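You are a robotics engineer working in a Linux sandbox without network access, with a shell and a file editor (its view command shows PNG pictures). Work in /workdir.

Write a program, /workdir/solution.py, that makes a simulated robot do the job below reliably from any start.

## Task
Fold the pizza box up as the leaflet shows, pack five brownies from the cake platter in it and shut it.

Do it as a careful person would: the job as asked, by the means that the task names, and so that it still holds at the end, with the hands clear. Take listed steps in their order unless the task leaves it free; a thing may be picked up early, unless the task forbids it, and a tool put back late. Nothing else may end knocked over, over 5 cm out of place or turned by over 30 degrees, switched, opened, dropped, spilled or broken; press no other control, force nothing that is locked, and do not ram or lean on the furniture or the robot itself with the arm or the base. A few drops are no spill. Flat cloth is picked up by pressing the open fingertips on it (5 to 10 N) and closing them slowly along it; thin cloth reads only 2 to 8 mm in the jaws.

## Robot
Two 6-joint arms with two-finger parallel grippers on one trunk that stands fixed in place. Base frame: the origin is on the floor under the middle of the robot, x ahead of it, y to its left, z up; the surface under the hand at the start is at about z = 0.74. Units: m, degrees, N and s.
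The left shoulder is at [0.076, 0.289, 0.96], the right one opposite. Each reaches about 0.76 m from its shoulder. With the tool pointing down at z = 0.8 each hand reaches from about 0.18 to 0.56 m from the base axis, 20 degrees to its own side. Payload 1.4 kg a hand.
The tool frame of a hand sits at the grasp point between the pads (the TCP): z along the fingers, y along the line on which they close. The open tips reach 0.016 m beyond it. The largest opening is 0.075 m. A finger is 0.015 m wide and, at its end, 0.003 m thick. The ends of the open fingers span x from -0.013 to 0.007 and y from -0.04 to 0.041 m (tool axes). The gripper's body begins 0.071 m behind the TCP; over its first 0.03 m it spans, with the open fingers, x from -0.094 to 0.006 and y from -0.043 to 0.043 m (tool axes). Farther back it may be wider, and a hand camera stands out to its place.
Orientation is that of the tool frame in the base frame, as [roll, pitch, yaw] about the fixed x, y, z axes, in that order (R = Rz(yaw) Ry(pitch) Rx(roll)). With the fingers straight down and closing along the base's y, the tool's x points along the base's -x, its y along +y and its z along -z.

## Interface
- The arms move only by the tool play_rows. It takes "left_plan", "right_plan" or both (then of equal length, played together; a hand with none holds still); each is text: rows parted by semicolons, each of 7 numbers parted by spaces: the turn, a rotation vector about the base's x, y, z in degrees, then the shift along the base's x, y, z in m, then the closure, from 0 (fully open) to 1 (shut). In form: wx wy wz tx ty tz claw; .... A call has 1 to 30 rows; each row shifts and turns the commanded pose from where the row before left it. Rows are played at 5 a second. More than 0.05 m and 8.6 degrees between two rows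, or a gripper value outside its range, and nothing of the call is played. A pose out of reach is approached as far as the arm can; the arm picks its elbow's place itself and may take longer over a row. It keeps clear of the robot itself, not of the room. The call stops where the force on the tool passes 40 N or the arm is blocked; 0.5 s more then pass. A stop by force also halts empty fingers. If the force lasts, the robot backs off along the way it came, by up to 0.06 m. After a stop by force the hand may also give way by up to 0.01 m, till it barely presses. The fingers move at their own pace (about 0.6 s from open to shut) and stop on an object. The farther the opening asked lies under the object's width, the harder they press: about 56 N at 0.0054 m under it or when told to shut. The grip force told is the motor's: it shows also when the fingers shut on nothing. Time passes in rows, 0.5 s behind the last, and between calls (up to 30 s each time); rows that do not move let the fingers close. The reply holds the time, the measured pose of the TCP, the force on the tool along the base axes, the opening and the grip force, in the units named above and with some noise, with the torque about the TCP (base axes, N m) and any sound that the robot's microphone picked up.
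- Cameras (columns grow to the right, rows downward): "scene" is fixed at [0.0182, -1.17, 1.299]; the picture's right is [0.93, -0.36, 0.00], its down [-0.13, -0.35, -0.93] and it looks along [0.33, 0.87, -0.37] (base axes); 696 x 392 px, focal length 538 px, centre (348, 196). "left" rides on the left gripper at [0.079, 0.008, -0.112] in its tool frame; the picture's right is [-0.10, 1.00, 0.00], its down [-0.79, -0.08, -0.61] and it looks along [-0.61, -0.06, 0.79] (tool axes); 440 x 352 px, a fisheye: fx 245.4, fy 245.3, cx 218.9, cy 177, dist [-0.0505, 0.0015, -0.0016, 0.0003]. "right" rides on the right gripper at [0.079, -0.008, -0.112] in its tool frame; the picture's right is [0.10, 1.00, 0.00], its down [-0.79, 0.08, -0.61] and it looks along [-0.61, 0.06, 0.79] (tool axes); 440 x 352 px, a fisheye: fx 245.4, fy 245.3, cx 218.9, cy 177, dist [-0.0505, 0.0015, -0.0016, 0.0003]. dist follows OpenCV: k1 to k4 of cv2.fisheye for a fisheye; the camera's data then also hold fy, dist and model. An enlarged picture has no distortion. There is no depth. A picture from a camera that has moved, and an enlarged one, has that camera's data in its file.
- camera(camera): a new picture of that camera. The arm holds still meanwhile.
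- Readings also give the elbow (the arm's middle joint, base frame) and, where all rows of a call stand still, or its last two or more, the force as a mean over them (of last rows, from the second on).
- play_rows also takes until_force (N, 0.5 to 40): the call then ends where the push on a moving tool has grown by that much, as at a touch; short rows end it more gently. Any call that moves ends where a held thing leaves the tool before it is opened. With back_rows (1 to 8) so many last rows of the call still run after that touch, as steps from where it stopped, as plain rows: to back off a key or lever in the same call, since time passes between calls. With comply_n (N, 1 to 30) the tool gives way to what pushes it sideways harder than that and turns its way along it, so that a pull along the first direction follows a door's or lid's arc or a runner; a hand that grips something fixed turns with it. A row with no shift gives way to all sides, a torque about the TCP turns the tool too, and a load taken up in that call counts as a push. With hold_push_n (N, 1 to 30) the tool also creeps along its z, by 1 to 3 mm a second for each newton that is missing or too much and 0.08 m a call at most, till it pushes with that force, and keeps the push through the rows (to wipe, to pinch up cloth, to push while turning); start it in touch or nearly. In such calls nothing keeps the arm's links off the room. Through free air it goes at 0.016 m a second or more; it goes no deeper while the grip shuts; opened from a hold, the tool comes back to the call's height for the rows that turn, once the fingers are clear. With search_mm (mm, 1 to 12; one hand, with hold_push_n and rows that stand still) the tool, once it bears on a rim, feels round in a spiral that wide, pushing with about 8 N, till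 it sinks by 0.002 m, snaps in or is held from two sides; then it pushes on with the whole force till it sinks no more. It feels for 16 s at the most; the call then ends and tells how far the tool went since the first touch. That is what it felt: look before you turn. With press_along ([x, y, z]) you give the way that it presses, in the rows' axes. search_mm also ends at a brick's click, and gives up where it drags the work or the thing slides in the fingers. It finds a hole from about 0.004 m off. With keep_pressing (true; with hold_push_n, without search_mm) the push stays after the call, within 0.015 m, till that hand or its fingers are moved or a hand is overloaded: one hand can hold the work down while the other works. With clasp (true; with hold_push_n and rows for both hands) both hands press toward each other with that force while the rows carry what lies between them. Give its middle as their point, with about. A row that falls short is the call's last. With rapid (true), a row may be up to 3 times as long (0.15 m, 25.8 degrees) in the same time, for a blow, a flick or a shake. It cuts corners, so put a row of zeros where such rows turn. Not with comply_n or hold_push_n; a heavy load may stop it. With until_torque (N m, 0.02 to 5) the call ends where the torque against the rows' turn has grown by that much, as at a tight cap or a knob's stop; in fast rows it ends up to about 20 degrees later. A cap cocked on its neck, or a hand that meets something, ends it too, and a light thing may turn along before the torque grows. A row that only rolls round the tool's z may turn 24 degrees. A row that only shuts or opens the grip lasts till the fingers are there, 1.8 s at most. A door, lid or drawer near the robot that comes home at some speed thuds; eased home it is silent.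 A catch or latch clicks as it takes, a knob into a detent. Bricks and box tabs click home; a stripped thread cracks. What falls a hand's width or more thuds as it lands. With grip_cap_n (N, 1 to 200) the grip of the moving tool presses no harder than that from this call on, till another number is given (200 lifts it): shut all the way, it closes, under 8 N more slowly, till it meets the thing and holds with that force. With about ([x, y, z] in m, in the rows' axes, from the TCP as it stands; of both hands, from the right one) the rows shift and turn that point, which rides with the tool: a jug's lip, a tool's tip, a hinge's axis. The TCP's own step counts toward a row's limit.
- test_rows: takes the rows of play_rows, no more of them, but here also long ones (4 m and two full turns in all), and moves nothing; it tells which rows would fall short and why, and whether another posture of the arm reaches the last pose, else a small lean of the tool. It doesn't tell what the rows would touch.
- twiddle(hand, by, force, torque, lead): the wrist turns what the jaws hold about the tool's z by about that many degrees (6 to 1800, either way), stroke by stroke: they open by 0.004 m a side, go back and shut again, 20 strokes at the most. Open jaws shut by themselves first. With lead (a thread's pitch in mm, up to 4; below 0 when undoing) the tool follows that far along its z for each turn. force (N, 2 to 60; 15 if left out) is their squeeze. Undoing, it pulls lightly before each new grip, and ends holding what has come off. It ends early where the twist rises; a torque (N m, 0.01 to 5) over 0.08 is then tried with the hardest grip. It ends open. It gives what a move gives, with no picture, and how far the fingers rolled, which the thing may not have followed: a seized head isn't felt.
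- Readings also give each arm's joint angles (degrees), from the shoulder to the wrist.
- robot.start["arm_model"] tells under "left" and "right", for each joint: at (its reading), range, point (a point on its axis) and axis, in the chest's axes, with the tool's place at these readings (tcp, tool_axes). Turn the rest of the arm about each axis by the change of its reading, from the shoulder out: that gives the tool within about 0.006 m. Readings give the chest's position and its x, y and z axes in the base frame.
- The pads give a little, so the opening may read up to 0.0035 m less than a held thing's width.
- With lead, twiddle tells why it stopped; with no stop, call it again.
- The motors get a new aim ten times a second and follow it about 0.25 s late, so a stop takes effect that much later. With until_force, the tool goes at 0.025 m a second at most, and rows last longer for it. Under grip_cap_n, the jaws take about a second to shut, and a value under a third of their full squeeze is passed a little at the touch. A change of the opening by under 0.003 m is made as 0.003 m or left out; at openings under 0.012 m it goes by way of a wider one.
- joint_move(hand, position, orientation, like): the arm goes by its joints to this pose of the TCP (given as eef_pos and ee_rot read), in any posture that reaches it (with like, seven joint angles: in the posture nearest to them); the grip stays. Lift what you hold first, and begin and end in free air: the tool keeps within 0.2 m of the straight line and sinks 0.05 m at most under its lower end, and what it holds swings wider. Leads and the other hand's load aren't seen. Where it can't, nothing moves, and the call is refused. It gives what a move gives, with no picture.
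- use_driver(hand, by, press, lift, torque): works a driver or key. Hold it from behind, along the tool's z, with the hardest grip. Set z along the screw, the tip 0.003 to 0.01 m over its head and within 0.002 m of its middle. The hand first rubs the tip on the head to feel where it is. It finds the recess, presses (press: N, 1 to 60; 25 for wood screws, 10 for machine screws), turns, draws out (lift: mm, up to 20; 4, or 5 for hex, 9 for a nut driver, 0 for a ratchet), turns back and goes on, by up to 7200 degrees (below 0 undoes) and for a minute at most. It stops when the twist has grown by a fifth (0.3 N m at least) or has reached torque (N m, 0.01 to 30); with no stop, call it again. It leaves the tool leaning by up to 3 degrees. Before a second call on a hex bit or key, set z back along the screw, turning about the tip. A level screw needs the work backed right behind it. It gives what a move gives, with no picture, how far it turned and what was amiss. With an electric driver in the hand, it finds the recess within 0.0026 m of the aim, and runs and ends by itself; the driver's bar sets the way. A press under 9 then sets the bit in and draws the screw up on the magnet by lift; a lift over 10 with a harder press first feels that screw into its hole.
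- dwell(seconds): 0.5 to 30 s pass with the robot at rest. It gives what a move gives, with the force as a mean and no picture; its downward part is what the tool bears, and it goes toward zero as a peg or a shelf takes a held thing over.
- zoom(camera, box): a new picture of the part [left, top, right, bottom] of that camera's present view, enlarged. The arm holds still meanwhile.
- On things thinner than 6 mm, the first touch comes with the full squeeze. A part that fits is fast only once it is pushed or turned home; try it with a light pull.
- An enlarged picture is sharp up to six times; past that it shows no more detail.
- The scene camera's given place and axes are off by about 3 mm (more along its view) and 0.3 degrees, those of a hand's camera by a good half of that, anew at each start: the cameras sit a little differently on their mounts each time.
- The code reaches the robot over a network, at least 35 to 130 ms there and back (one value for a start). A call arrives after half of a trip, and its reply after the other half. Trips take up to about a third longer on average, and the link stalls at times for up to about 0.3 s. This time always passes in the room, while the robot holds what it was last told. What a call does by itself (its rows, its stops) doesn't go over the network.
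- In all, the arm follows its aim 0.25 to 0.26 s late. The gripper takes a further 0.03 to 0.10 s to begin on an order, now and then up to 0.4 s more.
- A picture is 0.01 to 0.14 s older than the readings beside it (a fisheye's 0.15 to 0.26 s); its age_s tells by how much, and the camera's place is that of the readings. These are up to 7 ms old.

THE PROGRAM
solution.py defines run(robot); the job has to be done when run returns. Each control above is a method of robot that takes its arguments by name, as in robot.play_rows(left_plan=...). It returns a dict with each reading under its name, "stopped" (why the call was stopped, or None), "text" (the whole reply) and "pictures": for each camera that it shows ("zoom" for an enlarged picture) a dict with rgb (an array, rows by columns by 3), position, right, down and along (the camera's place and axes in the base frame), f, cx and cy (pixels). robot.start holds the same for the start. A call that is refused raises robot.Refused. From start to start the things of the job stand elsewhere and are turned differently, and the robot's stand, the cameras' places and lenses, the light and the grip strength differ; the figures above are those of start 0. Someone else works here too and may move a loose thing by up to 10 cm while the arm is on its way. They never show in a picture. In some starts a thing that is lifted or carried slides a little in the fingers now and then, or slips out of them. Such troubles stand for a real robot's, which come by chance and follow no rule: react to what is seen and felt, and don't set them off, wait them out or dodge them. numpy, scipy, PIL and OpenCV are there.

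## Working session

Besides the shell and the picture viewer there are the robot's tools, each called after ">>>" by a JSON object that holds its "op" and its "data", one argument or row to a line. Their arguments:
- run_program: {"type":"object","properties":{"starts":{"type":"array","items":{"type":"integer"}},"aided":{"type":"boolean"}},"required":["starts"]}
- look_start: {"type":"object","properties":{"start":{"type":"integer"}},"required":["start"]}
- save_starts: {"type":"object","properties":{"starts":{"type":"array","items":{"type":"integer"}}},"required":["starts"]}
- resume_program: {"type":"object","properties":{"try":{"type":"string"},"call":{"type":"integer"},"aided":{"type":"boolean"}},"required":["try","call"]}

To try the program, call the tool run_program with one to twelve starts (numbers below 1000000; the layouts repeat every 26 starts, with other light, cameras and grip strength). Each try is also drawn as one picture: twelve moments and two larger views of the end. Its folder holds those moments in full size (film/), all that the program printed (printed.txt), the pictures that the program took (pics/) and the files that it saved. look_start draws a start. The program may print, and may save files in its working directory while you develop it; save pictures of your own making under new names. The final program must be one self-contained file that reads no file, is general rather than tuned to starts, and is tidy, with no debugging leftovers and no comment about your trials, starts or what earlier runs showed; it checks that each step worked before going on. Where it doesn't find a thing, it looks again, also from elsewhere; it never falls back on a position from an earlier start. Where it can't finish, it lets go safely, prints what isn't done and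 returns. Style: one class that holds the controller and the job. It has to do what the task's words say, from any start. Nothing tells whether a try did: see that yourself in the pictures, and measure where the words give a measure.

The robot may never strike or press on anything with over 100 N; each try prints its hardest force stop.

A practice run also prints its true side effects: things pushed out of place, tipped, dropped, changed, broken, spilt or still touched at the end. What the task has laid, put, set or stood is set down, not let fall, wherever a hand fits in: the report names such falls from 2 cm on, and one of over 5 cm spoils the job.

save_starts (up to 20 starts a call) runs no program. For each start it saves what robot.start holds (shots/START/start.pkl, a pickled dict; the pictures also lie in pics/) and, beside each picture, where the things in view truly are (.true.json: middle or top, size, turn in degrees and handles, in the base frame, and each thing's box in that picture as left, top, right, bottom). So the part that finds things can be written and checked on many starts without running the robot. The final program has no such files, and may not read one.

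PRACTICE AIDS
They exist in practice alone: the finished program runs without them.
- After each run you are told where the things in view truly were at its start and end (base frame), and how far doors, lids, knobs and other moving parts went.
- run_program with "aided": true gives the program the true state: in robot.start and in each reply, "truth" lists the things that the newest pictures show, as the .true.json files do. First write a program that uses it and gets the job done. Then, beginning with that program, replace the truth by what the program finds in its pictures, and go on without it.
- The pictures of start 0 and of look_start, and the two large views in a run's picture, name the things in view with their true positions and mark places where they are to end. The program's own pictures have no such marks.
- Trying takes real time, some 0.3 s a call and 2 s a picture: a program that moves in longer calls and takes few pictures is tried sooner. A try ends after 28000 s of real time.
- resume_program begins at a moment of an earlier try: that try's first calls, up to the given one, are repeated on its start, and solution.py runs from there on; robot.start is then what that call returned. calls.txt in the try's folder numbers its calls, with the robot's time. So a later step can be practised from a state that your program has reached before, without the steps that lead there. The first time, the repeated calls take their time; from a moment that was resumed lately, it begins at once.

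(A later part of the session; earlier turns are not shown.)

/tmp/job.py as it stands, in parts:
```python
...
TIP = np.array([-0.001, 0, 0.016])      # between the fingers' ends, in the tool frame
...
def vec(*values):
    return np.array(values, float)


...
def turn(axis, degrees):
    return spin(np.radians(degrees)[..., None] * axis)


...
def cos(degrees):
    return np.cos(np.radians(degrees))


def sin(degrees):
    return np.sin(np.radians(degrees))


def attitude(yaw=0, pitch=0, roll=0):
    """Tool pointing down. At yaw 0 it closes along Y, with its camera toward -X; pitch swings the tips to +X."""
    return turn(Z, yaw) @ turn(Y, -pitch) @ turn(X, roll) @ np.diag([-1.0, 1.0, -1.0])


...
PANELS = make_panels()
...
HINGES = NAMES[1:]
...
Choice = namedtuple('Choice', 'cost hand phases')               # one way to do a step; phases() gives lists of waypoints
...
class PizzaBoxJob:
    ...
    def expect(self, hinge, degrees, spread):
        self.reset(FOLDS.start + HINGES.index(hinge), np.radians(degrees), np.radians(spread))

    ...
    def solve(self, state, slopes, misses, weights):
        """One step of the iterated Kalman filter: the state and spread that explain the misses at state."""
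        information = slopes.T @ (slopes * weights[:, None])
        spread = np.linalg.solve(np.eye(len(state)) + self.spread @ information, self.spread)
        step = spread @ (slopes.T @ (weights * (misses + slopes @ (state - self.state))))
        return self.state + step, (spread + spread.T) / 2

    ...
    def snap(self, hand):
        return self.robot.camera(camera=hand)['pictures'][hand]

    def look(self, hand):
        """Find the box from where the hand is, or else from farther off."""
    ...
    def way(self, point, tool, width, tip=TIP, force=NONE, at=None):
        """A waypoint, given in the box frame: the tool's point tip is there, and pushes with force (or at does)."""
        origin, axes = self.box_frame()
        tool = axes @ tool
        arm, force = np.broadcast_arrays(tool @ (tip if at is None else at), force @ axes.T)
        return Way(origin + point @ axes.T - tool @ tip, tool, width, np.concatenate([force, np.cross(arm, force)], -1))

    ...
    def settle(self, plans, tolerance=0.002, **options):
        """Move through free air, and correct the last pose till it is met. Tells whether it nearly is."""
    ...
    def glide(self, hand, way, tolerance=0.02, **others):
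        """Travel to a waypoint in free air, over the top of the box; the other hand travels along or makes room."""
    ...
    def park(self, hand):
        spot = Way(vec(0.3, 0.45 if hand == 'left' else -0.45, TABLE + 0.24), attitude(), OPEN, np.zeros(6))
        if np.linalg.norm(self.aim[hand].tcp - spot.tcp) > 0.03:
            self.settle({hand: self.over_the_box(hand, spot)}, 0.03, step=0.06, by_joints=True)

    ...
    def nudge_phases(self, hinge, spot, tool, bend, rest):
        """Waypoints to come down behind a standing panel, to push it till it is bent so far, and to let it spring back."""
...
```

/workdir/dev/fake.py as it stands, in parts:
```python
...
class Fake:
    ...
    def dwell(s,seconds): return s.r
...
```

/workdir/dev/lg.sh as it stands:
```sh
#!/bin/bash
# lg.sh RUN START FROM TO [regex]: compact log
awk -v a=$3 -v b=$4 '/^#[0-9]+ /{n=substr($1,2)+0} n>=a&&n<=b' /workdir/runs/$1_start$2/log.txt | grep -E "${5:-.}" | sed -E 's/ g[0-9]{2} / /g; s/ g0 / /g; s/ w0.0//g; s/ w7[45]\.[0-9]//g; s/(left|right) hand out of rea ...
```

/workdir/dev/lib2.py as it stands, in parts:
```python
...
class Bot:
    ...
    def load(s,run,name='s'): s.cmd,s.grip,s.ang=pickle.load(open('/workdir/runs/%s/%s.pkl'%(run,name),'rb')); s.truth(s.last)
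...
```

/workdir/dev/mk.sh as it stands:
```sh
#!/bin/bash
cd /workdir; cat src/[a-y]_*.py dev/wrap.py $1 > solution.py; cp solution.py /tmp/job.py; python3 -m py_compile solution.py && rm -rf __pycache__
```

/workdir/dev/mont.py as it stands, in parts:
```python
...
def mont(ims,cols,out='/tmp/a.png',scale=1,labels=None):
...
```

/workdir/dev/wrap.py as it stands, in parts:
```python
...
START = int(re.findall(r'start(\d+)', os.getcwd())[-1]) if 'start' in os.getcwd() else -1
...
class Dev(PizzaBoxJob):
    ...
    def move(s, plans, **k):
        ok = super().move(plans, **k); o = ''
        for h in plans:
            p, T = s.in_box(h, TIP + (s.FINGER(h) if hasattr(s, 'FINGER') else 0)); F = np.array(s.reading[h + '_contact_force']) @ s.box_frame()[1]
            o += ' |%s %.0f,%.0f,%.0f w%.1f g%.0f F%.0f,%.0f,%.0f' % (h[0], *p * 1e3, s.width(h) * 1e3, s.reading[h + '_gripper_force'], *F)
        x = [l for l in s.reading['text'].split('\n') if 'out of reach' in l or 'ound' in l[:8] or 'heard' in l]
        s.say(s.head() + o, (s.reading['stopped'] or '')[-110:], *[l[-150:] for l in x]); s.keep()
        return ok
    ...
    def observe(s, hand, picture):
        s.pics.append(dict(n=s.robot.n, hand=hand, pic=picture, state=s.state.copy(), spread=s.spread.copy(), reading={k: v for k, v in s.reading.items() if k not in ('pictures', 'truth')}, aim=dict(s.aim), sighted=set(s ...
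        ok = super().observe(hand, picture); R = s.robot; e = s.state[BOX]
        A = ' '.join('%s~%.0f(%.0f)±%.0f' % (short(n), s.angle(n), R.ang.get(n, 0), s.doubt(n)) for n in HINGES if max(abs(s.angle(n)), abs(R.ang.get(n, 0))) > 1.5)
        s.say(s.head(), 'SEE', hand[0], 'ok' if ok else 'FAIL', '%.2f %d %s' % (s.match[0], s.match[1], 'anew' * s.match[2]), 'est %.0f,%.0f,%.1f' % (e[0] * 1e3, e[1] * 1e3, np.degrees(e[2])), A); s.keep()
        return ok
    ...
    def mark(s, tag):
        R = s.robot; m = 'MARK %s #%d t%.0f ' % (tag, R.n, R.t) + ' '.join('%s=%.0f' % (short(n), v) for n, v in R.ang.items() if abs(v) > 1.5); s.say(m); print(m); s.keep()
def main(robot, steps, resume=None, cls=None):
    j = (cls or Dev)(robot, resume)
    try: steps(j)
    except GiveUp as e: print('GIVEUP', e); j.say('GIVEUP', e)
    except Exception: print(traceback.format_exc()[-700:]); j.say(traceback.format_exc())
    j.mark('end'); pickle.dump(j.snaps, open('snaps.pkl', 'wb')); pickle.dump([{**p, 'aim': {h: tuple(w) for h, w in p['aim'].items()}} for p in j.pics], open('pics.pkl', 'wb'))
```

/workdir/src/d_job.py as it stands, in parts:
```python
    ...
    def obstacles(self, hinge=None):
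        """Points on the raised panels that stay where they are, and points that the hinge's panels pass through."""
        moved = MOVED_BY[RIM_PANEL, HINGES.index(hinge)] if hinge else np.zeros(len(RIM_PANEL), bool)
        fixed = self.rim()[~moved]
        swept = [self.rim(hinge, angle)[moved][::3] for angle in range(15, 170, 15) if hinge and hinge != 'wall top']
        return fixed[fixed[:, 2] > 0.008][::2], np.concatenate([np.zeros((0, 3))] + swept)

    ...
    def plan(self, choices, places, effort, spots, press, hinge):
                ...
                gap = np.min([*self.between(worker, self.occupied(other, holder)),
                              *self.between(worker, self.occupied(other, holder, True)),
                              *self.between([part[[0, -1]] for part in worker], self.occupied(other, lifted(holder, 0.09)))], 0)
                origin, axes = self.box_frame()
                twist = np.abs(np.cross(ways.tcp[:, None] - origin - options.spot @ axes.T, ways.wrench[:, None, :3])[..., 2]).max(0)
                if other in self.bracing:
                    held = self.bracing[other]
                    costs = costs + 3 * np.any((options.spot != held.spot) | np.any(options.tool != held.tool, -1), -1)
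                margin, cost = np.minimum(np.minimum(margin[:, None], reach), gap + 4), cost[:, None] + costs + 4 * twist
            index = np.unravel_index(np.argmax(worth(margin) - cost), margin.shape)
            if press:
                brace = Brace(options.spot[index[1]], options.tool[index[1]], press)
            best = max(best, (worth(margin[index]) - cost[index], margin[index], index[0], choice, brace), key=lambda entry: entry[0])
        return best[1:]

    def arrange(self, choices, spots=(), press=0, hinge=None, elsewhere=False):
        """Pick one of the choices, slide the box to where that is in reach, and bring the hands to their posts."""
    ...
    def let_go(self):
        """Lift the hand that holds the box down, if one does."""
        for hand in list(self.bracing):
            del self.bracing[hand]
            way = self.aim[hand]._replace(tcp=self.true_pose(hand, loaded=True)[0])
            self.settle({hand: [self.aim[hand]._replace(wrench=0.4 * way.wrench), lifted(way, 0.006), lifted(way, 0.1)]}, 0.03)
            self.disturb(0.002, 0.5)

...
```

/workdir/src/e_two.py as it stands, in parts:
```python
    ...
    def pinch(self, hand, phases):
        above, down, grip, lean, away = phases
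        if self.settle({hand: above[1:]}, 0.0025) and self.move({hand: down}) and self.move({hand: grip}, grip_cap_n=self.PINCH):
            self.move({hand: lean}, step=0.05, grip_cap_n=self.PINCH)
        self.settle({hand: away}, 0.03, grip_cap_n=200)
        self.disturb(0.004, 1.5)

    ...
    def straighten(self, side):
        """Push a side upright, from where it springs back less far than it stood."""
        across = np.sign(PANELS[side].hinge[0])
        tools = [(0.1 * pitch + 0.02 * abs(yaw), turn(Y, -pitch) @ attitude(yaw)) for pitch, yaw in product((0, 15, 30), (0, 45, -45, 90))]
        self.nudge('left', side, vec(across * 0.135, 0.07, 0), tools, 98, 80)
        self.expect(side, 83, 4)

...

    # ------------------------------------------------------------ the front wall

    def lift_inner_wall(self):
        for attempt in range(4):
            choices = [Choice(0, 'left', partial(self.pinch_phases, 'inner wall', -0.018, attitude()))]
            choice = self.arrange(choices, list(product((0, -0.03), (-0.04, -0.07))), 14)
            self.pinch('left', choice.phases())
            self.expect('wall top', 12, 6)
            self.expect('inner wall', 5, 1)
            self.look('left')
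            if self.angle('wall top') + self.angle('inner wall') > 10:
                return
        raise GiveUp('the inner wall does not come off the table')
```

```bash
cd /workdir; python3 - <<'E'
s=open('src/e_two.py').read()
i=s.index("    # ------------------------------------------------------------ the front wall")
open('src/e_two.py','w').write(s[:i].rstrip()+'\n')
open('src/f_wall.py','w').write('''
    # ------------------------------------------------------------ the front wall

    def roll_phases(self, pitch):
        """Waypoints to get under the inner wall, to bring it over the ears and down, to squeeze it home and to let go."""
        def at(y, z, lean, width, push=0, lift=0, squeeze=0):
            return self.way(vec(-8, y, z) / 1000, turn(X, -lean) @ attitude(0, pitch), (width - squeeze) / 1000,
                            vec(-0.001, -width / 2000, TIP[2]), vec(0, -push, lift))

        return [[at(222, 60, 42, 0), at(220, 10, 42, 0)],
                [at(218, 3, 42, 0, 0, -1), at(209, 3, 42, 0, 2, -1), at(201, 4, 42, 0, 3), at(199, 16, 42, 0, 1.5, 0.8),
                 at(192, 36, 42, 0, 1, 1), at(177, 59, 42, 0, 1.2, 0.7), at(152, 80, 42, 10, 1.3, 0.1),
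                 at(121, 89, 42, 32, 1.3, -0.5), at(96, 85, 42, 50, 1.1, -1.1)],
                [at(78, 73, 38, 51, 1.1, -1.5), at(66, 58, 28, 50, 1.3, -2), at(62, 44, 18, 46, 1.5, -2.5)],
                [at(67, 29, 8, 38, 2, -2.3), at(79, 20, 2, 25, 2.3, -1.2), at(88, 18, 0, 15, 2.5, -0.5)],
                [at(93, 18, 0, 10, 2.5, -2, 10)],
                [at(85, 18, 0, 27), at(85, 100, 0, 27)]]

    def lift_inner_wall(self):
        choice = self.arrange([Choice(0, 'left', partial(self.pinch_phases, 'inner wall', -0.022, attitude()))])
        self.pinch('left', choice.phases())

    def roll_front_wall(self):
        choices = [Choice(0.2 * pitch, 'left', partial(self.roll_phases, pitch)) for pitch in (0, 10)]
        above, under, over, down, home, away = self.arrange(
            choices, list(product((0, -0.03), (-0.03, -0.05, -0.07))), 18, 'front wall').phases()
        if self.settle({'left': above}, 0.002):
            for part in (under[:4], under[4:7], under[7:], *([w] for w in over + down)):
                self.move({'left': part}, step=0.012)
            self.move({'left': home}, still=4, grip_cap_n=200)
        self.settle({'left': away}, 0.03)
''')
s=open('src/d_job.py').read()
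s=s.replace("gap + 4), cost","gap - 4), cost").replace("if hinge and hinge != 'wall top']","if hinge and hinge != 'front wall']")
open('src/d_job.py','w').write(s)
s=open('dev/wrap.py').read()
s=s.replace("'ound' in l[:8] or 'heard' in l]","'ound' in l[:8] or 'hear' in l or 'lick' in l]")
open('dev/wrap.py','w').write(s)
E
cat > /tmp/e.py <<'E'
def truth(j,*names,sp=1.5):
    for h in names or HINGES: j.expect(h,j.robot.ang.get(h,0),sp)
def steps(j):
    truth(j)
    for k in range(2):
        j.lift_inner_wall(); truth(j); j.look('left'); j.mark('pinched')
        if j.robot.ang['wall top']+j.robot.ang['inner wall']>4.5 or START<0: break
    for s in('far side','near side'):
        if j.robot.ang[s]<75: j.straighten(s)
    j.roll_front_wall(); j.mark('rolled')
    truth(j); j.observe('left',j.snap('left')); j.let_go(); j.observe('right',j.snap('right'))
def run(robot): main(robot,steps,'036')
E
dev/mk.sh /tmp/e.py; python3 dev/fake.py 1 036 133; grep -E "PLAN|SLIDE|Error|line" /tmp/dry/log.txt | head -20; tail -22 /tmp/dry/log.txt | cut -c1-110
```

```text
MARK pinched #143 t230 fFE=79 nFE=76 nBE=72 fBE=79 fS=78 nS=78
MARK pinched #151 t240 fFE=79 nFE=76 nBE=72 fBE=79 fS=78 nS=78
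MARK rolled #167 t261 fFE=79 nFE=76 nBE=72 fBE=79 fS=78 nS=78
MARK end #170 t263 fFE=79 nFE=76 nBE=72 fBE=79 fS=78 nS=78
cpu 0.35877953400000007
PLAN m13 place- l inner wall -0.022 [0. 0. 0.] cpu0.0
PLAN m13 place- l inner wall -0.022 [0. 0. 0.] cpu0.0
PLAN m22 place- l 0 [  0. -70.] [0. 0. 0.] cpu0.0
PLAN m22 place- l 0 [  0. -70.] [0. 0. 0.] cpu0.0
#152 t242 arrange:824  |l -8,222,60 w0.0 g43 F0,-0,-1 
#153 t244 brace:833  |r 1,-69,26 w0.0 g43 F1,-1,17 
#154 t246 brace:834  |r -10,-88,-34 w0.0 g43 F1,-1,17 
#155 t246 arrange:827  SEE l ok 1.00 0  est 358,2,-0.7 fS~78(78)±2 fFE~79(79)±2 fBE~79(79)±2 nS~78(78)±2 nFE~7
#156 t247 roll_fron:1079  |l -8,220,10 w0.0 g43 F0,-0,-1 
#157 t249 roll_fron:1081  |l -9,193,21 w0.0 g43 F0,-0,-1 
#158 t251 roll_fron:1081  |l -9,152,79 w10.0 g43 F0,-0,-1 
#159 t253 roll_fron:1081  |l -9,114,66 w50.0 g43 F0,-0,-1 
#160 t254 roll_fron:1081  |l -9,98,54 w51.0 g43 F0,-0,-1 
#161 t255 roll_fron:1081  |l -9,88,42 w50.0 g43 F0,-0,-1 
#162 t256 roll_fron:1081  |l -9,82,33 w46.0 g43 F0,-0,-1 
#163 t257 roll_fron:1081  |l -7,78,24 w38.0 g43 F0,-0,-1 
#164 t257 roll_fron:1081  |l -5,78,19 w25.0 g43 F0,-0,-1 
#165 t258 roll_fron:1081  |l -4,80,19 w15.0 g43 F0,-0,-1 
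#166 t260 roll_fron:1082  |l -5,84,16 w0.0 g43 F0,-0,-1 
#167 t261 roll_fron:1083  |l -8,99,100 w27.0 g43 F0,-0,-1 
MARK rolled #167 t261 fFE=79 nFE=76 nBE=72 fBE=79 fS=78 nS=78
#168 t261 steps:1175  SEE l ok 1.00 0  est 358,2,-0.7 fS~78(78)±2 fFE~79(79)±2 fBE~79(79)±2 nS~78(78)±2 nFE~76
#169 t263 let_go:843  |r -9,-86,68 w0.0 g43 F1,-1,17 
#170 t263 steps:1175  SEE r ok 1.00 0  est 358,2,-0.7 fS~78(78)±2 fFE~79(79)±2 fBE~79(79)±2 nS~78(78)±2 nFE~76
MARK end #170 t263 fFE=79 nFE=76 nBE=72 fBE=79 fS=78 nS=78
```

>>> {"op": "resume_program", "data": {
  "try": "036_start1",
  "call": 133,
  "aided": true
}}

```text
start 1: the program ran to its end; ended at 261 s after 30 calls; force stops 0; side effects: none; picture: runs/037_start1/film.png
truly, at the start (base frame, m): pizza box middle [0.325, -0.022, 0.741], turned 175.0 degrees; brownie middle [0.565, 0.005, 0.757], turned -91.0 degrees; pizza box inside top [0.325, -0.024, 0.743], turned 175.0 degrees; brownie middle [0.564, 0.083, 0.757], turned -92.0 degrees; brownie middle [0.566, -0.072, 0.757], turned -88.0 degrees; brownie middle [0.566, 0.16, 0.757], turned -87.0 degrees; brownie middle [0.565, -0.15, 0.757], turned -87.0 degrees; pizza box inner wall middle [0.341, 0.162, 0.741], turned to 0.0 degrees (shut 90.0, open 0.0); pizza box wall top middle [0.338, 0.133, 0.741], turned to -0.0 degrees (shut 90.0, open 0.0); pizza box front wall middle [0.336, 0.105, 0.741], turned to -0.0 degrees (shut 90.0, open 0.0); pizza box left front ear middle [0.457, 0.094, 0.741], turned to -0.0 degrees (shut 90.0, open 0.0); pizza box right front ear middle [0.214, 0.115, 0.741], turned to -0.0 degrees (shut 90.0, open 0.0); pizza box back wall middle [0.314, -0.149, 0.741], turned to -0.0 degrees (shut 90.0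, open 0.0); pizza box lid middle [0.304, -0.27, 0.741], turned to 0.0 degrees (shut 90.0, open 0.0); pizza box right back ear middle [0.193, -0.138, 0.741], turned to 0.0 degrees (shut 90.0, open 0.0); pizza box left back ear middle [0.436, -0.159, 0.741], turned to 0.0 degrees (shut 90.0, open 0.0)
truly, at the end (base frame, m): pizza box middle [0.371, 0.004, 0.742], turned 180.0 degrees; brownie middle [0.565, 0.005, 0.757], turned -91.0 degrees; pizza box inside top [0.371, 0.002, 0.743], turned 180.0 degrees; brownie middle [0.564, 0.083, 0.757], turned -92.0 degrees; brownie middle [0.566, -0.072, 0.757], turned -88.0 degrees; brownie middle [0.566, 0.16, 0.757], turned -87.0 degrees; brownie middle [0.565, -0.15, 0.757], turned -87.0 degrees; pizza box right front ear middle [0.297, 0.109, 0.772], turned to 76.1 degrees (shut 90.0, open 0.0); pizza box right back ear middle [0.295, -0.103, 0.772], turned to 71.6 degrees (shut 90.0, open 0.0); pizza box left front ear middle [0.445, 0.11, 0.772], turned to 73.8 degrees (shut 90.0, open 0.0); pizza box front wall middle [0.371, 0.131, 0.741], turned to -0.0 degrees (shut 90.0, open 0.0); pizza box left back ear middle [0.445, -0.1, 0.772], turned to 78.8 degrees (shut 90.0, open 0.0); pizza box wall top middle [0.371, 0.16, 0.742], turned to 9.6 degrees (shut 90.0, open 0.0); pizza box back wall middle [0.37, -0.123, 0.742], turned to 0.0 degrees (shut 90.0, open 0.0); pizza box inner wall middle [0.371, 0.188, 0.748], turned to 1.6 degrees (shut 90.0, open 0.0); pizza box right side middle [0.269, 0.004, 0.767], turned to 78.4 degrees (shut 90.0, open 0.0)
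truly, parts that move: pizza box inner wall turns from 90 (shut) to 0 (open) degrees: 0 at the start, -1.2 to 13.4 on the way, 1.6 at the end; pizza box wall top turns from 90 (shut) to 0 (open) degrees: -0 at the start, -0 to 16.2 on the way, 9.6 at the end; pizza box front wall turns from 90 (shut) to 0 (open) degrees: -0 at the start, -0.2 to 0.3 on the way, -0 at the end; pizza box left front ear turns from 90 (shut) to 0 (open) degrees: -0 at the start, -29.4 to 152.6 on the way, 73.8 at the end; pizza box right front ear turns from 90 (shut) to 0 (open) degrees: -0 at the start, -32.1 to 148.4 on the way, 76.1 at the end; pizza box back wall turns from 90 (shut) to 0 (open) degrees: -0 at the start, -0.1 to 1.6 on the way, 0 at the end; pizza box lid turns from 90 (shut) to 0 (open) degrees: 0 at the start, 0 to 0 on the way, 0 at the end; pizza box right back ear turns from 90 (shut) to 0 (open) degrees: 0 at the start, -32.1 to 140.7 on the way, 71.6 at the end
MARK pinched #142 t234 WT=7 fFE=74 nFE=76 nBE=72 fBE=79 fS=78 nS=78
MARK rolled #160 t259 IW=2 WT=10 fFE=74 nFE=76 nBE=72 fBE=79 fS=78 nS=78
MARK end #163 t261 IW=2 WT=10 fFE=74 nFE=76 nBE=72 fBE=79 fS=78 nS=78
```

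```bash
cd /workdir; ls runs | tail -2; dev/lg.sh 037 1 134 200
```

```text
036_start6
037_start1
#134 let_go B370,3,0.0 nBE=72 fBE=79 nFE=76 nS=78 fS=78 |r -3,-132,100 F0,-0,-1 
#135 arrange IW=-1 WT=2 fFE=79 |l -19,176,88 F-1,1,0 
#136 arrange SEE l ok 0.93 117 est 357,4,-0.7 IW~-2(-1)±1 fS~79(78)±2 fFE~79(79)±2 fBE~79(79)±2 nS~78(78)±1 nFE~76(76)±2 nBE~72(72)±2
#137 pinch |l -23,175,14 F0,0,1 
#138 pinch |l -22,177,3 F1,-3,23 
#139 pinch B370,7,0.0 |l -23,177,3 w66.7 g8 F0,-2,23 
#140 pinch B371,4,0.0 WT=7 fFE=74 |l -23,166,20 w49.4 F-0,3,10 
#141 pinch |l -23,174,86 F1,-1,-1 
#142 steps SEE l ok 0.92 131 est 356,4,-0.7 WT~6(7)±1 fS~79(78)±1 fFE~74(74)±1 fBE~79(79)±1 nS~79(78)±1 nFE~76(76)±2 nBE~72(72)±2
MARK pinched #142 WT=7 fFE=74 nFE=76 nBE=72 fBE=79 fS=78 nS=78
PLAN m24 place- l 0 [ 0. -70.] [0. 0. 0.]
#143 arrange |l -9,225,61 F0,0,-1 
#144 brace |r 2,-69,25 F-1,-1,1 
#145 brace |r -1,-70,4 F-1,-1,21 
#146 arrange SEE l ok 0.72 98 est 357,2,-0.7 WT~6(7)±1 fS~79(78)±1 fFE~74(74)±1 fBE~79(79)±1 nS~79(78)±0 nFE~76(76)±1 nBE~72(72)±1
#147 roll_fron |l -7,220,8 F-0,1,1 
#148 roll_fron |l -10,219,9 F0,-0,-1 
#149 roll_fron |l -8,220,10 F-0,-0,-0 
#150 roll_fron IW=2 WT=10 |l -9,194,19 F0,1,-1 
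#151 roll_fron |l -9,152,79 w10.0 F0,-0,-1 
#152 roll_fron |l -9,115,70 w50.2 F-1,1,0 
#153 roll_fron |l -9,99,56 w50.2 F-0,0,1 
#154 roll_fron |l -9,89,44 w50.2 F-2,1,0 
#155 roll_fron |l -7,83,35 w47.3 F-1,1,-0 
#156 roll_fron |l -6,78,26 w38.3 F-2,1,0 
#157 roll_fron |l -3,80,21 w25.4 F-1,1,-0 
#158 roll_fron |l -2,81,22 w15.4 F-1,1,0 
#159 roll_fron |l -0,83,20 F1,-0,0 
#160 roll_fron |l -6,100,99 w27.0 F-0,-0,-1 
MARK rolled #160 IW=2 WT=10 fFE=74 nFE=76 nBE=72 fBE=79 fS=78 nS=78
#161 steps SEE l ok 0.86 116 est 358,3,-0.7 WT~9(10)±1 IW~2(2)±1 fS~78(78)±1 fFE~75(74)±1 fBE~79(79)±2 nS~78(78)±1 nFE~76(76)±2 nBE~72(72)±1
#162 let_go |r -3,-72,100 F0,-0,-1 
#163 steps SEE r ok 0.94 189 est 358,3,-0.8 WT~11(10)±2 IW~2(2)±1 fS~77(78)±1 fFE~76(74)±2 fBE~81(79)±1 nS~78(78)±1 nFE~76(76)±2 nBE~72(72)±2
MARK end #163 IW=2 WT=10 fFE=74 nFE=76 nBE=72 fBE=79 fS=78 nS=78
```

```bash
cd /workdir; python3 - <<'E'
import pickle,numpy as np,sys
sys.path.insert(0,'dev'); from mont import mont
ims=[]
for n in range(26):
    s=pickle.load(open('shots/%d/start.pkl'%n,'rb')); p=s['pictures']['scene']
    print(n,np.round(p['position'],2),np.round(p['along'],2),round(p['f']),p['rgb'].shape[:2],end=' | ' if n%2==0 else '\n'); ims.append(p['rgb'])
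print([k for k in p if k!='rgb'])
mont(ims[:24],4,scale=0.55,labels=range(24))
E
```

```text
0 [ 0.02 -1.17  1.3 ] [ 0.33  0.87 -0.37] 538 (392, 696) | 1 [ 0.14 -0.66  1.57] [ 0.25  0.56 -0.79] 447 (392, 696)
2 [-0.23  1.09  1.8 ] [ 0.38 -0.72 -0.58] 538 (392, 696) | 3 [-0.22 -1.33  1.88] [ 0.35  0.7  -0.63] 538 (392, 696)
4 [0.2  0.71 1.44] [ 0.3  -0.67 -0.67] 424 (392, 696) | 5 [-0.16 -0.88  1.61] [ 0.51  0.6  -0.62] 538 (392, 696)
6 [-0.35  0.62  1.84] [ 0.55 -0.48 -0.68] 538 (392, 696) | 7 [ 0.25 -0.47  1.54] [ 0.21  0.59 -0.78] 431 (392, 696)
8 [-0.04 -0.53  2.03] [ 0.26  0.31 -0.91] 538 (392, 696) | 9 [ 0.14 -0.69  1.41] [ 0.29  0.7  -0.65] 473 (392, 696)
10 [ 0.19 -0.75  1.34] [ 0.28  0.77 -0.57] 469 (392, 696) | 11 [ 0.1  -0.78  1.4 ] [ 0.35  0.67 -0.65] 450 (392, 696)
12 [ 0.11 -0.65  1.43] [ 0.34  0.66 -0.67] 477 (392, 696) | 13 [ 0.27 -0.87  1.43] [ 0.22  0.72 -0.66] 477 (392, 696)
14 [ 0.1  -0.66  1.61] [ 0.28  0.46 -0.84] 430 (392, 696) | 15 [0.09 0.95 1.6 ] [ 0.3  -0.73 -0.62] 538 (392, 696)
16 [ 0.06 -0.89  1.73] [ 0.3   0.65 -0.7 ] 538 (392, 696) | 17 [ 0.1  -0.79  1.42] [ 0.38  0.68 -0.62] 485 (392, 696)
18 [ 0.23 -0.65  1.49] [ 0.26  0.62 -0.74] 416 (392, 696) | 19 [-0.18 -0.99  1.67] [ 0.39  0.66 -0.65] 538 (392, 696)
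20 [0.27 0.63 1.42] [ 0.15 -0.72 -0.67] 445 (392, 696) | 21 [0.32 0.41 1.56] [ 0.27 -0.52 -0.81] 415 (392, 696)
22 [-0.4   1.47  2.2 ] [ 0.35 -0.69 -0.63] 538 (392, 696) | 23 [ 0.24 -0.7   1.45] [ 0.2   0.71 -0.68] 442 (392, 696)
24 [ 0.26 -0.55  1.63] [ 0.28  0.41 -0.87] 424 (392, 696) | 25 [-0.09 -1.31  2.05] [ 0.32  0.65 -0.69] 538 (392, 696)
['position', 'right', 'down', 'along', 'f', 'cx', 'cy', 'age_s']
```

View /tmp/a.png

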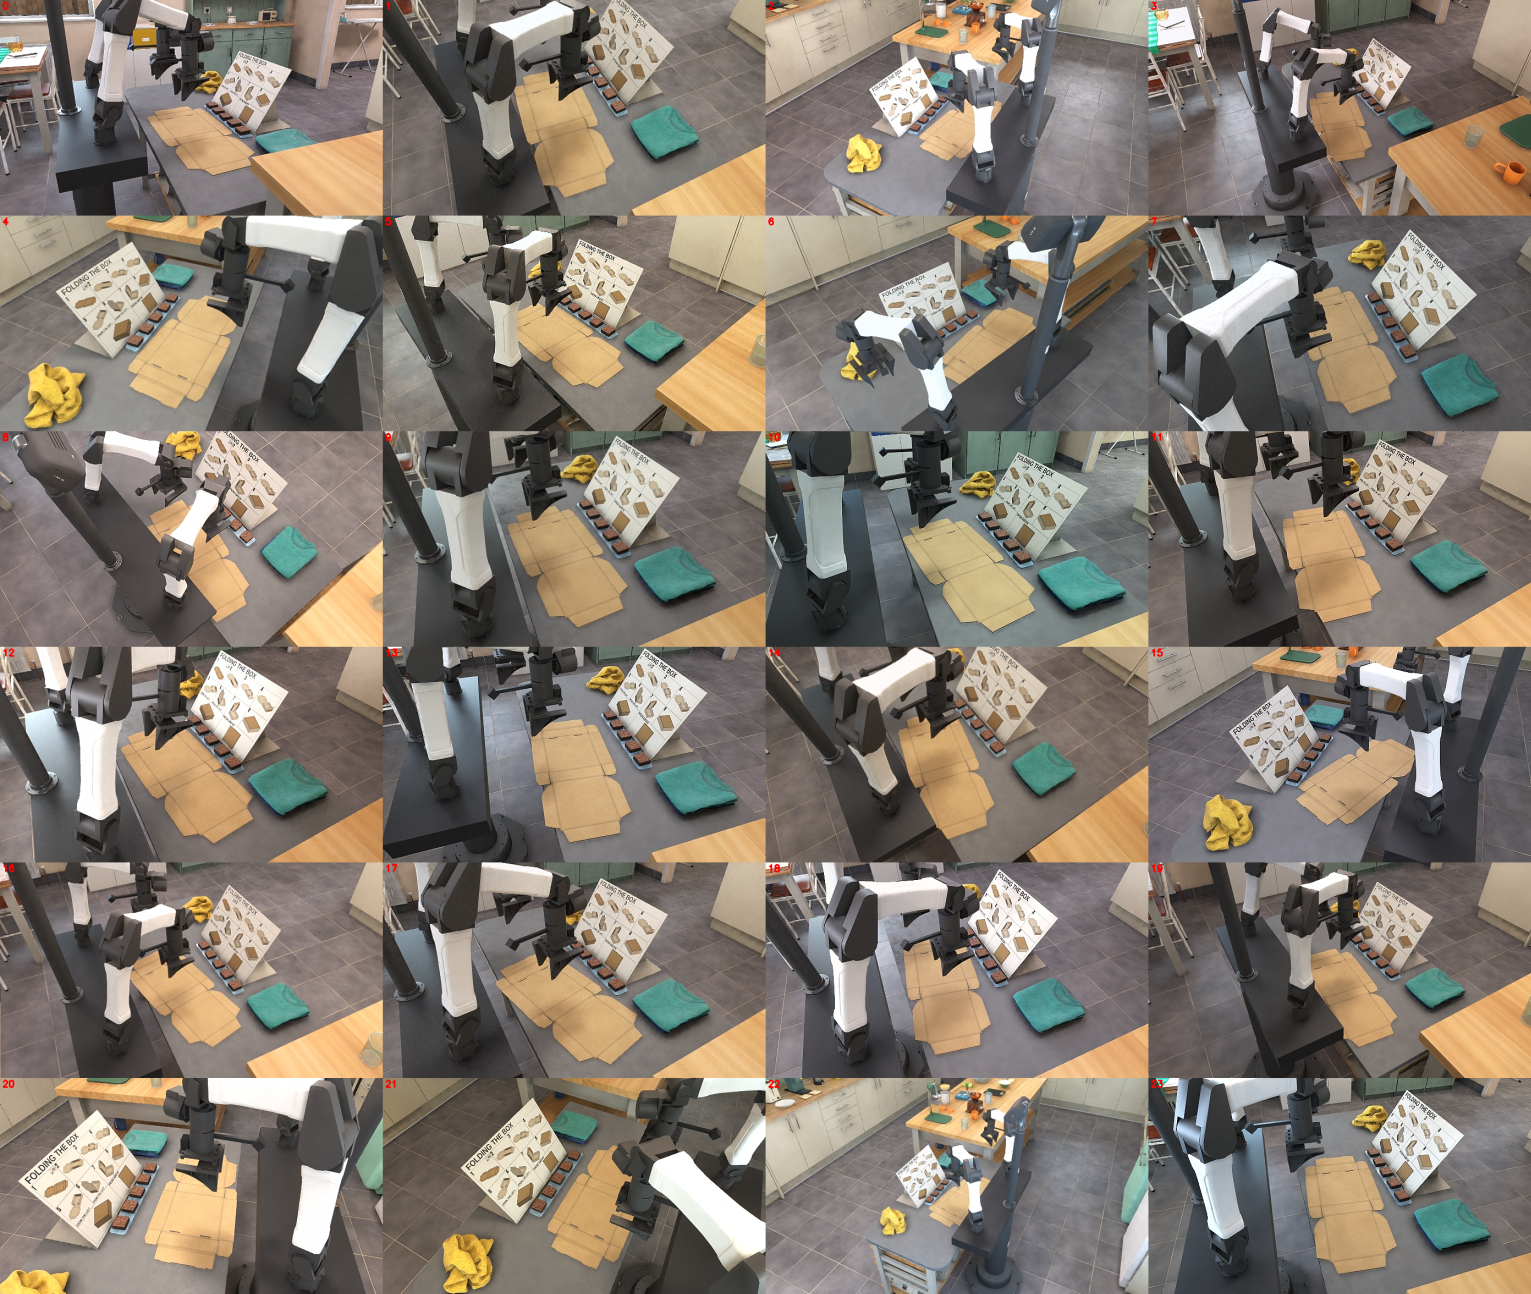

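```bash
cd /workdir; python3 - <<'E'
s=open('src/f_wall.py').read()
s=s.replace("[at(218, 3, 42, 0, 0, -1), at(209, 3, 42, 0, 2, -1), at(201, 4, 42, 0, 3), at(199, 16, 42, 0, 1.5, 0.8),",
 "[at(218, 3, 42, 0), at(218, 3, 42, 0, 0, -3), at(217, 3, 42, 0, 0, -3), at(214, 3, 42, 0, 1, -1), at(196, 4, 42, 0, 2.5),\n                 at(196, 5, 42, 0, 2.5), at(196, 16, 42, 0, 1.5, 0.8),")
s=s.replace("at(192, 36","at(190, 35").replace("(under[:4], under[4:7], under[7:],","(under[:3],under[3:6], under[6:9], under[9:],")
open('src/f_wall.py','w').write(s)
E
sed -i "s/>4.5 or/>13 or/; s/'036'/'037'/" /tmp/e.py; dev/mk.sh /tmp/e.py
```

```text
(no output)
```

>>> {"op": "resume_program", "data": {
  "try": "037_start1",
  "call": 163,
  "aided": true
}}

```text
start 1: the program ran to its end; ended at 305 s after 30 calls; force stops 0; side effects: bake box inner is still touched; picture: runs/038_start1/film.png
truly, at the start (base frame, m): pizza box middle [0.325, -0.022, 0.741], turned 175.0 degrees; brownie middle [0.565, 0.005, 0.757], turned -91.0 degrees; pizza box inside top [0.325, -0.024, 0.743], turned 175.0 degrees; brownie middle [0.564, 0.083, 0.757], turned -92.0 degrees; brownie middle [0.566, -0.072, 0.757], turned -88.0 degrees; brownie middle [0.566, 0.16, 0.757], turned -87.0 degrees; brownie middle [0.565, -0.15, 0.757], turned -87.0 degrees; pizza box inner wall middle [0.341, 0.162, 0.741], turned to 0.0 degrees (shut 90.0, open 0.0); pizza box wall top middle [0.338, 0.133, 0.741], turned to -0.0 degrees (shut 90.0, open 0.0); pizza box front wall middle [0.336, 0.105, 0.741], turned to -0.0 degrees (shut 90.0, open 0.0); pizza box left front ear middle [0.457, 0.094, 0.741], turned to -0.0 degrees (shut 90.0, open 0.0); pizza box right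 front ear middle [0.214, 0.115, 0.741], turned to -0.0 degrees (shut 90.0, open 0.0); pizza box back wall middle [0.314, -0.149, 0.741], turned to -0.0 degrees (shut 90.0, open 0.0); pizza box lid middle [0.304, -0.27, 0.741], turned to 0.0 degrees (shut 90.0, open 0.0); pizza box right back ear middle [0.193, -0.138, 0.741], turned to 0.0 degrees (shut 90.0, open 0.0); pizza box left back ear middle [0.436, -0.159, 0.741], turned to 0.0 degrees (shut 90.0, open 0.0)
truly, at the end (base frame, m): pizza box middle [0.372, -0.001, 0.741], turned 180.0 degrees; brownie middle [0.565, 0.005, 0.757], turned -91.0 degrees; pizza box inside top [0.372, -0.003, 0.743], turned 180.0 degrees; brownie middle [0.564, 0.083, 0.757], turned -92.0 degrees; brownie middle [0.566, -0.072, 0.757], turned -88.0 degrees; brownie middle [0.566, 0.16, 0.757], turned -87.0 degrees; brownie middle [0.565, -0.15, 0.757], turned -87.0 degrees; pizza box inner wall middle [0.372, 0.118, 0.818], turned to 6.9 degrees (shut 90.0, open 0.0); pizza box wall top middle [0.372, 0.124, 0.79], turned to 34.9 degrees (shut 90.0, open 0.0); pizza box front wall middle [0.372, 0.113, 0.764], turned to 62.2 degrees (shut 90.0, open 0.0); pizza box right front ear middle [0.299, 0.102, 0.772], turned to 81.9 degrees (shut 90.0, open 0.0); pizza box left front ear middle [0.446, 0.102, 0.773], turned to 81.6 degrees (shut 90.0, open 0.0); pizza box left back ear middle [0.447, -0.105, 0.772], turned to 78.6 degrees (shut 90.0, open 0.0); pizza box right back ear middle [0.297, -0.108, 0.772], turned to 71.4 degrees (shut 90.0, open 0.0); pizza box back wall middle [0.372, -0.128, 0.742], turned to 0.0 degrees (shut 90.0, open 0.0); pizza box right side middle [0.27, -0.001, 0.767], turned to 78.2 degrees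 (shut 90.0, open 0.0)
truly, parts that move: pizza box inner wall turns from 90 (shut) to 0 (open) degrees: 0 at the start, -1.2 to 18.1 on the way, 6.9 at the end; pizza box wall top turns from 90 (shut) to 0 (open) degrees: -0 at the start, -0 to 56.7 on the way, 34.9 at the end; pizza box front wall turns from 90 (shut) to 0 (open) degrees: -0 at the start, -0 to 96.8 on the way, 62.2 at the end; pizza box left front ear turns from 90 (shut) to 0 (open) degrees: -0 at the start, -0 to 125.5 on the way, 81.6 at the end; pizza box right front ear turns from 90 (shut) to 0 (open) degrees: -0 at the start, -0 to 125.9 on the way, 81.9 at the end; pizza box back wall turns from 90 (shut) to 0 (open) degrees: -0 at the start, -0 to -0 on the way, 0 at the end; pizza box lid turns from 90 (shut) to 0 (open) degrees: 0 at the start, 0 to 0 on the way, 0 at the end; pizza box right back ear turns from 90 (shut) to 0 (open) degrees: 0 at the start, 0 to 71.8 on the way, 71.4 at the end
MARK pinched #172 t278 WT=14 fFE=66 nFE=76 nBE=71 fBE=79 fS=78 nS=78
MARK rolled #190 t302 IW=7 WT=35 FW=62 fFE=82 nFE=82 nBE=71 fBE=79 fS=78 nS=78
MARK end #193 t304 IW=7 WT=35 FW=62 fFE=82 nFE=82 nBE=71 fBE=79 fS=78 nS=78
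```

```bash
cd /workdir; dev/lg.sh 038 1 164 300
```

```text
#164 arrange B371,4,0.0 IW=2 WT=10 nBE=72 nFE=76 fBE=79 fFE=74 nS=78 |l -20,176,88 F2,-0,0 
#165 arrange SEE l ok 0.92 123 est 358,3,-0.8 WT~9(10)±1 fS~78(78)±1 fFE~74(74)±1 fBE~79(79)±1 nS~78(78)±1 nFE~76(76)±1 nBE~72(72)±2
#166 pinch |l -23,174,17 F0,0,0 
#167 pinch |l -24,176,12 F0,0,0 
#168 pinch |l -21,177,1 F-1,-2,20 
#169 pinch B370,7,0.0 |l -21,176,1 w65.9 F-0,-0,22 
#170 pinch B372,-1,0.0 IW=12 WT=35 fFE=66 |l -21,168,20 w50.5 g8 F-1,4,10 
#171 pinch IW=-0 WT=14 |l -20,174,87 F1,-1,-1 
#172 steps SEE l ok 0.90 123 est 359,-2,-0.6 WT~13(14)±1 fS~79(78)±1 fFE~67(66)±1 fBE~79(79)±1 nS~78(78)±1 nFE~76(76)±1 nBE~71(71)±2
MARK pinched #172 WT=14 fFE=66 nFE=76 nBE=71 fBE=79 fS=78 nS=78
PLAN m20 place- l 0 [ 0. -70.] [0. 0. 0.]
#173 arrange fS=78 |l -10,223,61 F0,0,-1 
#174 brace |r -2,-68,27 F-1,-1,1 
#175 brace |r 2,-70,3 F-0,2,20 
#176 arrange SEE l ok 0.70 98 est 359,-2,-0.6 WT~13(14)±1 fS~79(78)±1 fFE~67(66)±1 fBE~79(79)±1 nS~78(78)±1 nFE~76(76)±1 nBE~71(71)±1
#177 roll_fron |l -6,219,10 F-0,0,0 
#178 roll_fron |l -7,220,9 F1,-0,-1 
#179 roll_fron |l -8,220,0 F1,2,5 
#180 roll_fron IW=2 WT=16 |l -14,201,7 F-1,7,2 
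#181 roll_fron IW=7 WT=28 FW=22 |l -14,176,56 F-0,1,-3 
#182 roll_fron FW=78 nFE=86 fFE=86 fS=73 |l -9,118,67 w50.0 F-1,1,1 
#183 roll_fron WT=29 FW=93 nFE=102 fFE=102 |l -10,96,63 w50.2 g1 F-2,2,4 
#184 roll_fron WT=46 IW=12 FW=96 nFE=116 fFE=115 |l -10,87,55 w50.2 F-1,2,5 
#185 roll_fron WT=50 IW=15 nFE=122 fFE=120 fS=75 |l -10,84,56 w45.9 F-2,6,11 
#186 roll_fron WT=51 IW=17 nFE=123 fFE=122 |l -10,81,59 w37.8 F-3,8,16 
#187 roll_fron WT=53 nFE=124 fFE=123 fS=76 |l -9,74,61 w24.6 F-2,5,18 
#188 roll_fron WT=54 fFE=124 |l -9,69,61 w14.6 F-2,3,17 
#189 roll_fron IW=18 WT=57 nFE=126 fFE=126 fS=78 |l -7,63,61 F-1,-0,18 
#190 roll_fron IW=7 WT=35 FW=62 nFE=82 fFE=82 |l -9,101,97 w27.0 F-0,-0,-1 
MARK rolled #190 IW=7 WT=35 FW=62 fFE=82 nFE=82 nBE=71 fBE=79 fS=78 nS=78
#191 steps SEE l ok 0.79 89 est 359,-3,-0.5 FW~62(62)±1 WT~35(35)±1 IW~7(7)±1 fS~77(78)±1 fFE~82(82)±1 fBE~79(79)±2 nS~79(78)±1 nFE~82(82)±1 nBE~71(71
#192 let_go |r 2,-72,101 F-1,-1,-0 
#193 steps SEE r ok 0.96 175 est 360,-3,-0.8 FW~61(62)±1 WT~34(35)±2 IW~6(7)±2 fS~76(78)±1 fFE~83(82)±2 fBE~81(79)±1 nS~78(78)±1 nFE~82(82)±2 nBE~72(7
MARK end #193 IW=7 WT=35 FW=62 fFE=82 nFE=82 nBE=71 fBE=79 fS=78 nS=78
```

```bash
cd /workdir; cat > /tmp/e.py <<'E'
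def truth(j,*names,sp=1.5):
    for h in names or HINGES: j.expect(h,j.robot.ang.get(h,0),sp)
def steps(j):
    truth(j); j.park('left')
    ear='near back ear'; panel=PANELS[ear]
    for bend,hold in((130,0),(130,0),(130,6),(130,25),(130,0)):
        truth(j)
        above,down,over,back=j.nudge_phases(ear,panel.hinge+0.04*panel.outward-0.002*X,attitude(60),bend,80)
        j.glide('right',above[1]); j.move({'right':down},step=0.02); j.move({'right':over})
        a=j.robot.ang[ear]
        if hold: j.reading=j.robot.dwell(seconds=hold)
        b=j.robot.ang[ear]; j.move({'right':back}); print('HOLD',hold,a,b,'rest',j.robot.ang[ear])
    j.reading=j.robot.dwell(seconds=10); print(j.robot.ang)
def run(robot): main(robot,steps,'038')
E
dev/mk.sh /tmp/e.py; python3 -c "import mujoco; print(mujoco.__version__)"; nproc
```

```text
3.10.0
2
```

>>> {"op": "resume_program", "data": {
  "try": "038_start1",
  "call": 193,
  "aided": true
}}

```text
start 1: the program ran to its end; ended at 380 s after 24 calls; force stops 0; side effects: none; picture: runs/039_start1/film.png
truly, at the start (base frame, m): pizza box middle [0.325, -0.022, 0.741], turned 175.0 degrees; brownie middle [0.565, 0.005, 0.757], turned -91.0 degrees; pizza box inside top [0.325, -0.024, 0.743], turned 175.0 degrees; brownie middle [0.564, 0.083, 0.757], turned -92.0 degrees; brownie middle [0.566, -0.072, 0.757], turned -88.0 degrees; brownie middle [0.566, 0.16, 0.757], turned -87.0 degrees; brownie middle [0.565, -0.15, 0.757], turned -87.0 degrees; pizza box inner wall middle [0.341, 0.162, 0.741], turned to 0.0 degrees (shut 90.0, open 0.0); pizza box wall top middle [0.338, 0.133, 0.741], turned to -0.0 degrees (shut 90.0, open 0.0); pizza box front wall middle [0.336, 0.105, 0.741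], turned to -0.0 degrees (shut 90.0, open 0.0); pizza box left front ear middle [0.457, 0.094, 0.741], turned to -0.0 degrees (shut 90.0, open 0.0); pizza box right front ear middle [0.214, 0.115, 0.741], turned to -0.0 degrees (shut 90.0, open 0.0); pizza box back wall middle [0.314, -0.149, 0.741], turned to -0.0 degrees (shut 90.0, open 0.0); pizza box lid middle [0.304, -0.27, 0.741], turned to 0.0 degrees (shut 90.0, open 0.0); pizza box right back ear middle [0.193, -0.138, 0.741], turned to 0.0 degrees (shut 90.0, open 0.0); pizza box left back ear middle [0.436, -0.159, 0.741], turned to 0.0 degrees (shut 90.0, open 0.0)
truly, at the end (base frame, m): pizza box middle [0.373, 0.008, 0.742], turned 179.0 degrees; brownie middle [0.565, 0.005, 0.757], turned -91.0 degrees; pizza box inside top [0.373, 0.006, 0.743], turned 179.0 degrees; brownie middle [0.564, 0.083, 0.757], turned -92.0 degrees; brownie middle [0.566, -0.072, 0.757], turned -88.0 degrees; brownie middle [0.566, 0.16, 0.757], turned -87.0 degrees; brownie middle [0.565, -0.15, 0.757], turned -87.0 degrees; pizza box right back ear middle [0.296, -0.098, 0.772], turned to 72.1 degrees (shut 90.0, open 0.0); pizza box back wall middle [0.371, -0.12, 0.741], turned to -0.0 degrees (shut 90.0, open 0.0); pizza box right lid wing middle [0.257, -0.243, 0.742], turned to 0.0 degrees (shut 90.0, open 0.0); pizza box left back ear middle [0.446, -0.097, 0.772], turned to 78.6 degrees (shut 90.0, open 0.0); pizza box right side middle [0.271, 0.009, 0.767], turned to 77.6 degrees (shut 90.0, open 0.0); pizza box lid middle [0.369, -0.242, 0.741], turned to 0.0 degrees (shut 90.0, open 0.0); pizza box left side middle [0.475, 0.006, 0.767], turned to 77.6 degrees (shut 90.0, open 0.0); pizza box left lid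 wing middle [0.481, -0.247, 0.742], turned to 0.1 degrees (shut 90.0, open 0.0); pizza box right front ear middle [0.301, 0.113, 0.773], turned to 78.2 degrees (shut 90.0, open 0.0)
truly, parts that move: pizza box inner wall turns from 90 (shut) to 0 (open) degrees: 0 at the start, 0 to 18.1 on the way, 6.6 at the end; pizza box wall top turns from 90 (shut) to 0 (open) degrees: -0 at the start, -0 to 56.7 on the way, 34.9 at the end; pizza box front wall turns from 90 (shut) to 0 (open) degrees: -0 at the start, -0 to 96.8 on the way, 52.6 at the end; pizza box left front ear turns from 90 (shut) to 0 (open) degrees: -0 at the start, -0 to 125.5 on the way, 79.1 at the end; pizza box right front ear turns from 90 (shut) to 0 (open) degrees: -0 at the start, -0 to 125.9 on the way, 78.2 at the end; pizza box back wall turns from 90 (shut) to 0 (open) degrees: -0 at the start, -0 to -0 on the way, -0 at the end; pizza box lid turns from 90 (shut) to 0 (open) degrees: 0 at the start, 0 to 0 on the way, 0 at the end; pizza box right back ear turns from 90 (shut) to 0 (open) degrees: 0 at the start, 0 to 128.8 on the way, 72.1 at the end
HOLD 0 128.8 128.8 rest 72.1
HOLD 0 127.3 127.3 rest 72.1
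HOLD 6 128.0 127.8 rest 72.1
HOLD 25 125.5 126.7 rest 72.1
HOLD 0 125.1 125.1 rest 72.1
{'inner wall': 6.6, 'wall top': 34.9, 'front wall': 52.6, 'far front ear': 79.1, 'near front ear': 78.2, 'back wall': -0.0, 'lid': 0.0, 'near back ear': 72.1, 'far back ear': 78.6, 'flap': 0.2, 'far wing': 0.1, 'far side': 77.6, 'near side': 77.6, 'near wing': 0.0}
MARK end #217 t380 IW=7 WT=35 FW=53 fFE=79 nFE=78 nBE=72 fBE=79 fS=78 nS=78
```

```bash
cd /workdir; python3 - <<'E'
import numpy as np
c=lambda d:np.cos(np.radians(d)); s_=lambda d:np.sin(np.radians(d)); u=lambda d:np.array([c(d),s_(d)])
M=lambda t:(6+min(t,9+.4*t))*.0026
cr=lambda a,b:a[0]*b[1]-a[1]*b[0]
H=np.array([.1015,.0015])
for fw,wt,iw,L in ((0,16,2,42),(9,22,5,28),(21,28,8,8),(34,34,14,-10),(45,41,22,-18),(50,48,30,-18)):
    top=H+.051*u(fw); b=fw+wt+iw; e=top+.0068*u(fw+wt)+.048*u(b); h=.009
    tip=e-h*u(90-L)+(.003+.2*h+.001)*u(-L)
    A=np.array([[-(e-H)[1],(e-H)[0]],[-(e-top)[1],(e-top)[0]]]); F=np.linalg.solve(A,[M(fw),M(wt)])
    print(fw,wt,iw,'b',b,'edge',(e*1e3).round(),'tip',(tip*1e3).round(),'L',L,'F',F.round(1),'dir',round(np.degrees(np.arctan2(F[1],-F[0]))),'normal',L-11)
for fw,phi,s,zo in ((52,92,.04,0),(55,105,.04,.035),(69,104,.04,.036),(77,118,.039,.032),(81,140,.038,.027),(85,162,.036,.021),(90,180,.034,.018)):
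    top=H+.051*u(fw); b=fw+phi; n=u(b-90)
    p=top+.0068*u(fw+phi*.58)+s*u(b)+n*(.0025+.003*max(0,s_(b)))
    o=H+(zo-.0015)/s_(fw)*u(fw)+.0015*u(fw-90)
    d=o-p; Fi=-n*(M(phi*.58)/(s+.003)+.3); Fo=u(fw+90)*max(M(fw)-cr(p-H,Fi),0)/max(np.linalg.norm(o-H),.03)
    print(fw,phi,(p*1e3).round(1),(Fi+Fo*(zo>0)).round(1), *( ('w',round(np.hypot(*d)*1e3,1),'lean',round(np.degrees(np.arctan2(-d[1],d[0])))) if zo else ()))
E
```

```text
0 16 2 b 18 edge [205.  18.] tip [203.   8.] L 42 F [-5.8 -0.8] dir -8 normal 31
9 22 5 b 36 edge [197.  41.] tip [197.  31.] L 28 F [-3.3 -1. ] dir -16 normal 17
21 28 8 b 57 edge [180.  65.] tip [184.  55.] L 8 F [-2.2 -1. ] dir -24 normal -3
34 34 14 b 82 edge [153.  84.] tip [160.  76.] L -10 F [-1.6 -1.1] dir -34 normal -21
45 41 22 b 108 edge [123.  90.] tip [132.  83.] L -18 F [-1.2 -1.1] dir -42 normal -29
50 48 30 b 128 edge [104.  85.] tip [112.  78.] L -18 F [-1.1 -1.3] dir -49 normal -29
52 92 [101.2  75.2] [-1.5 -2. ]
55 105 [91.4 66.4] [-1.1 -2.4] w 47.4 lean 43
69 104 [76.1 62.1] [-0.9 -2.4] w 48.1 lean 34
77 118 [69.1 47.4] [-1.2 -2.4] w 43.9 lean 21
81 140 [72.7 30.9] [-1.6 -1.9] w 34.6 lean 7
85 162 [82.8 20.3] [-2. -1.] w 21.9 lean -2
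90 180 [92.4 16.8] [-2.3  0. ] w 10.7 lean -6
```

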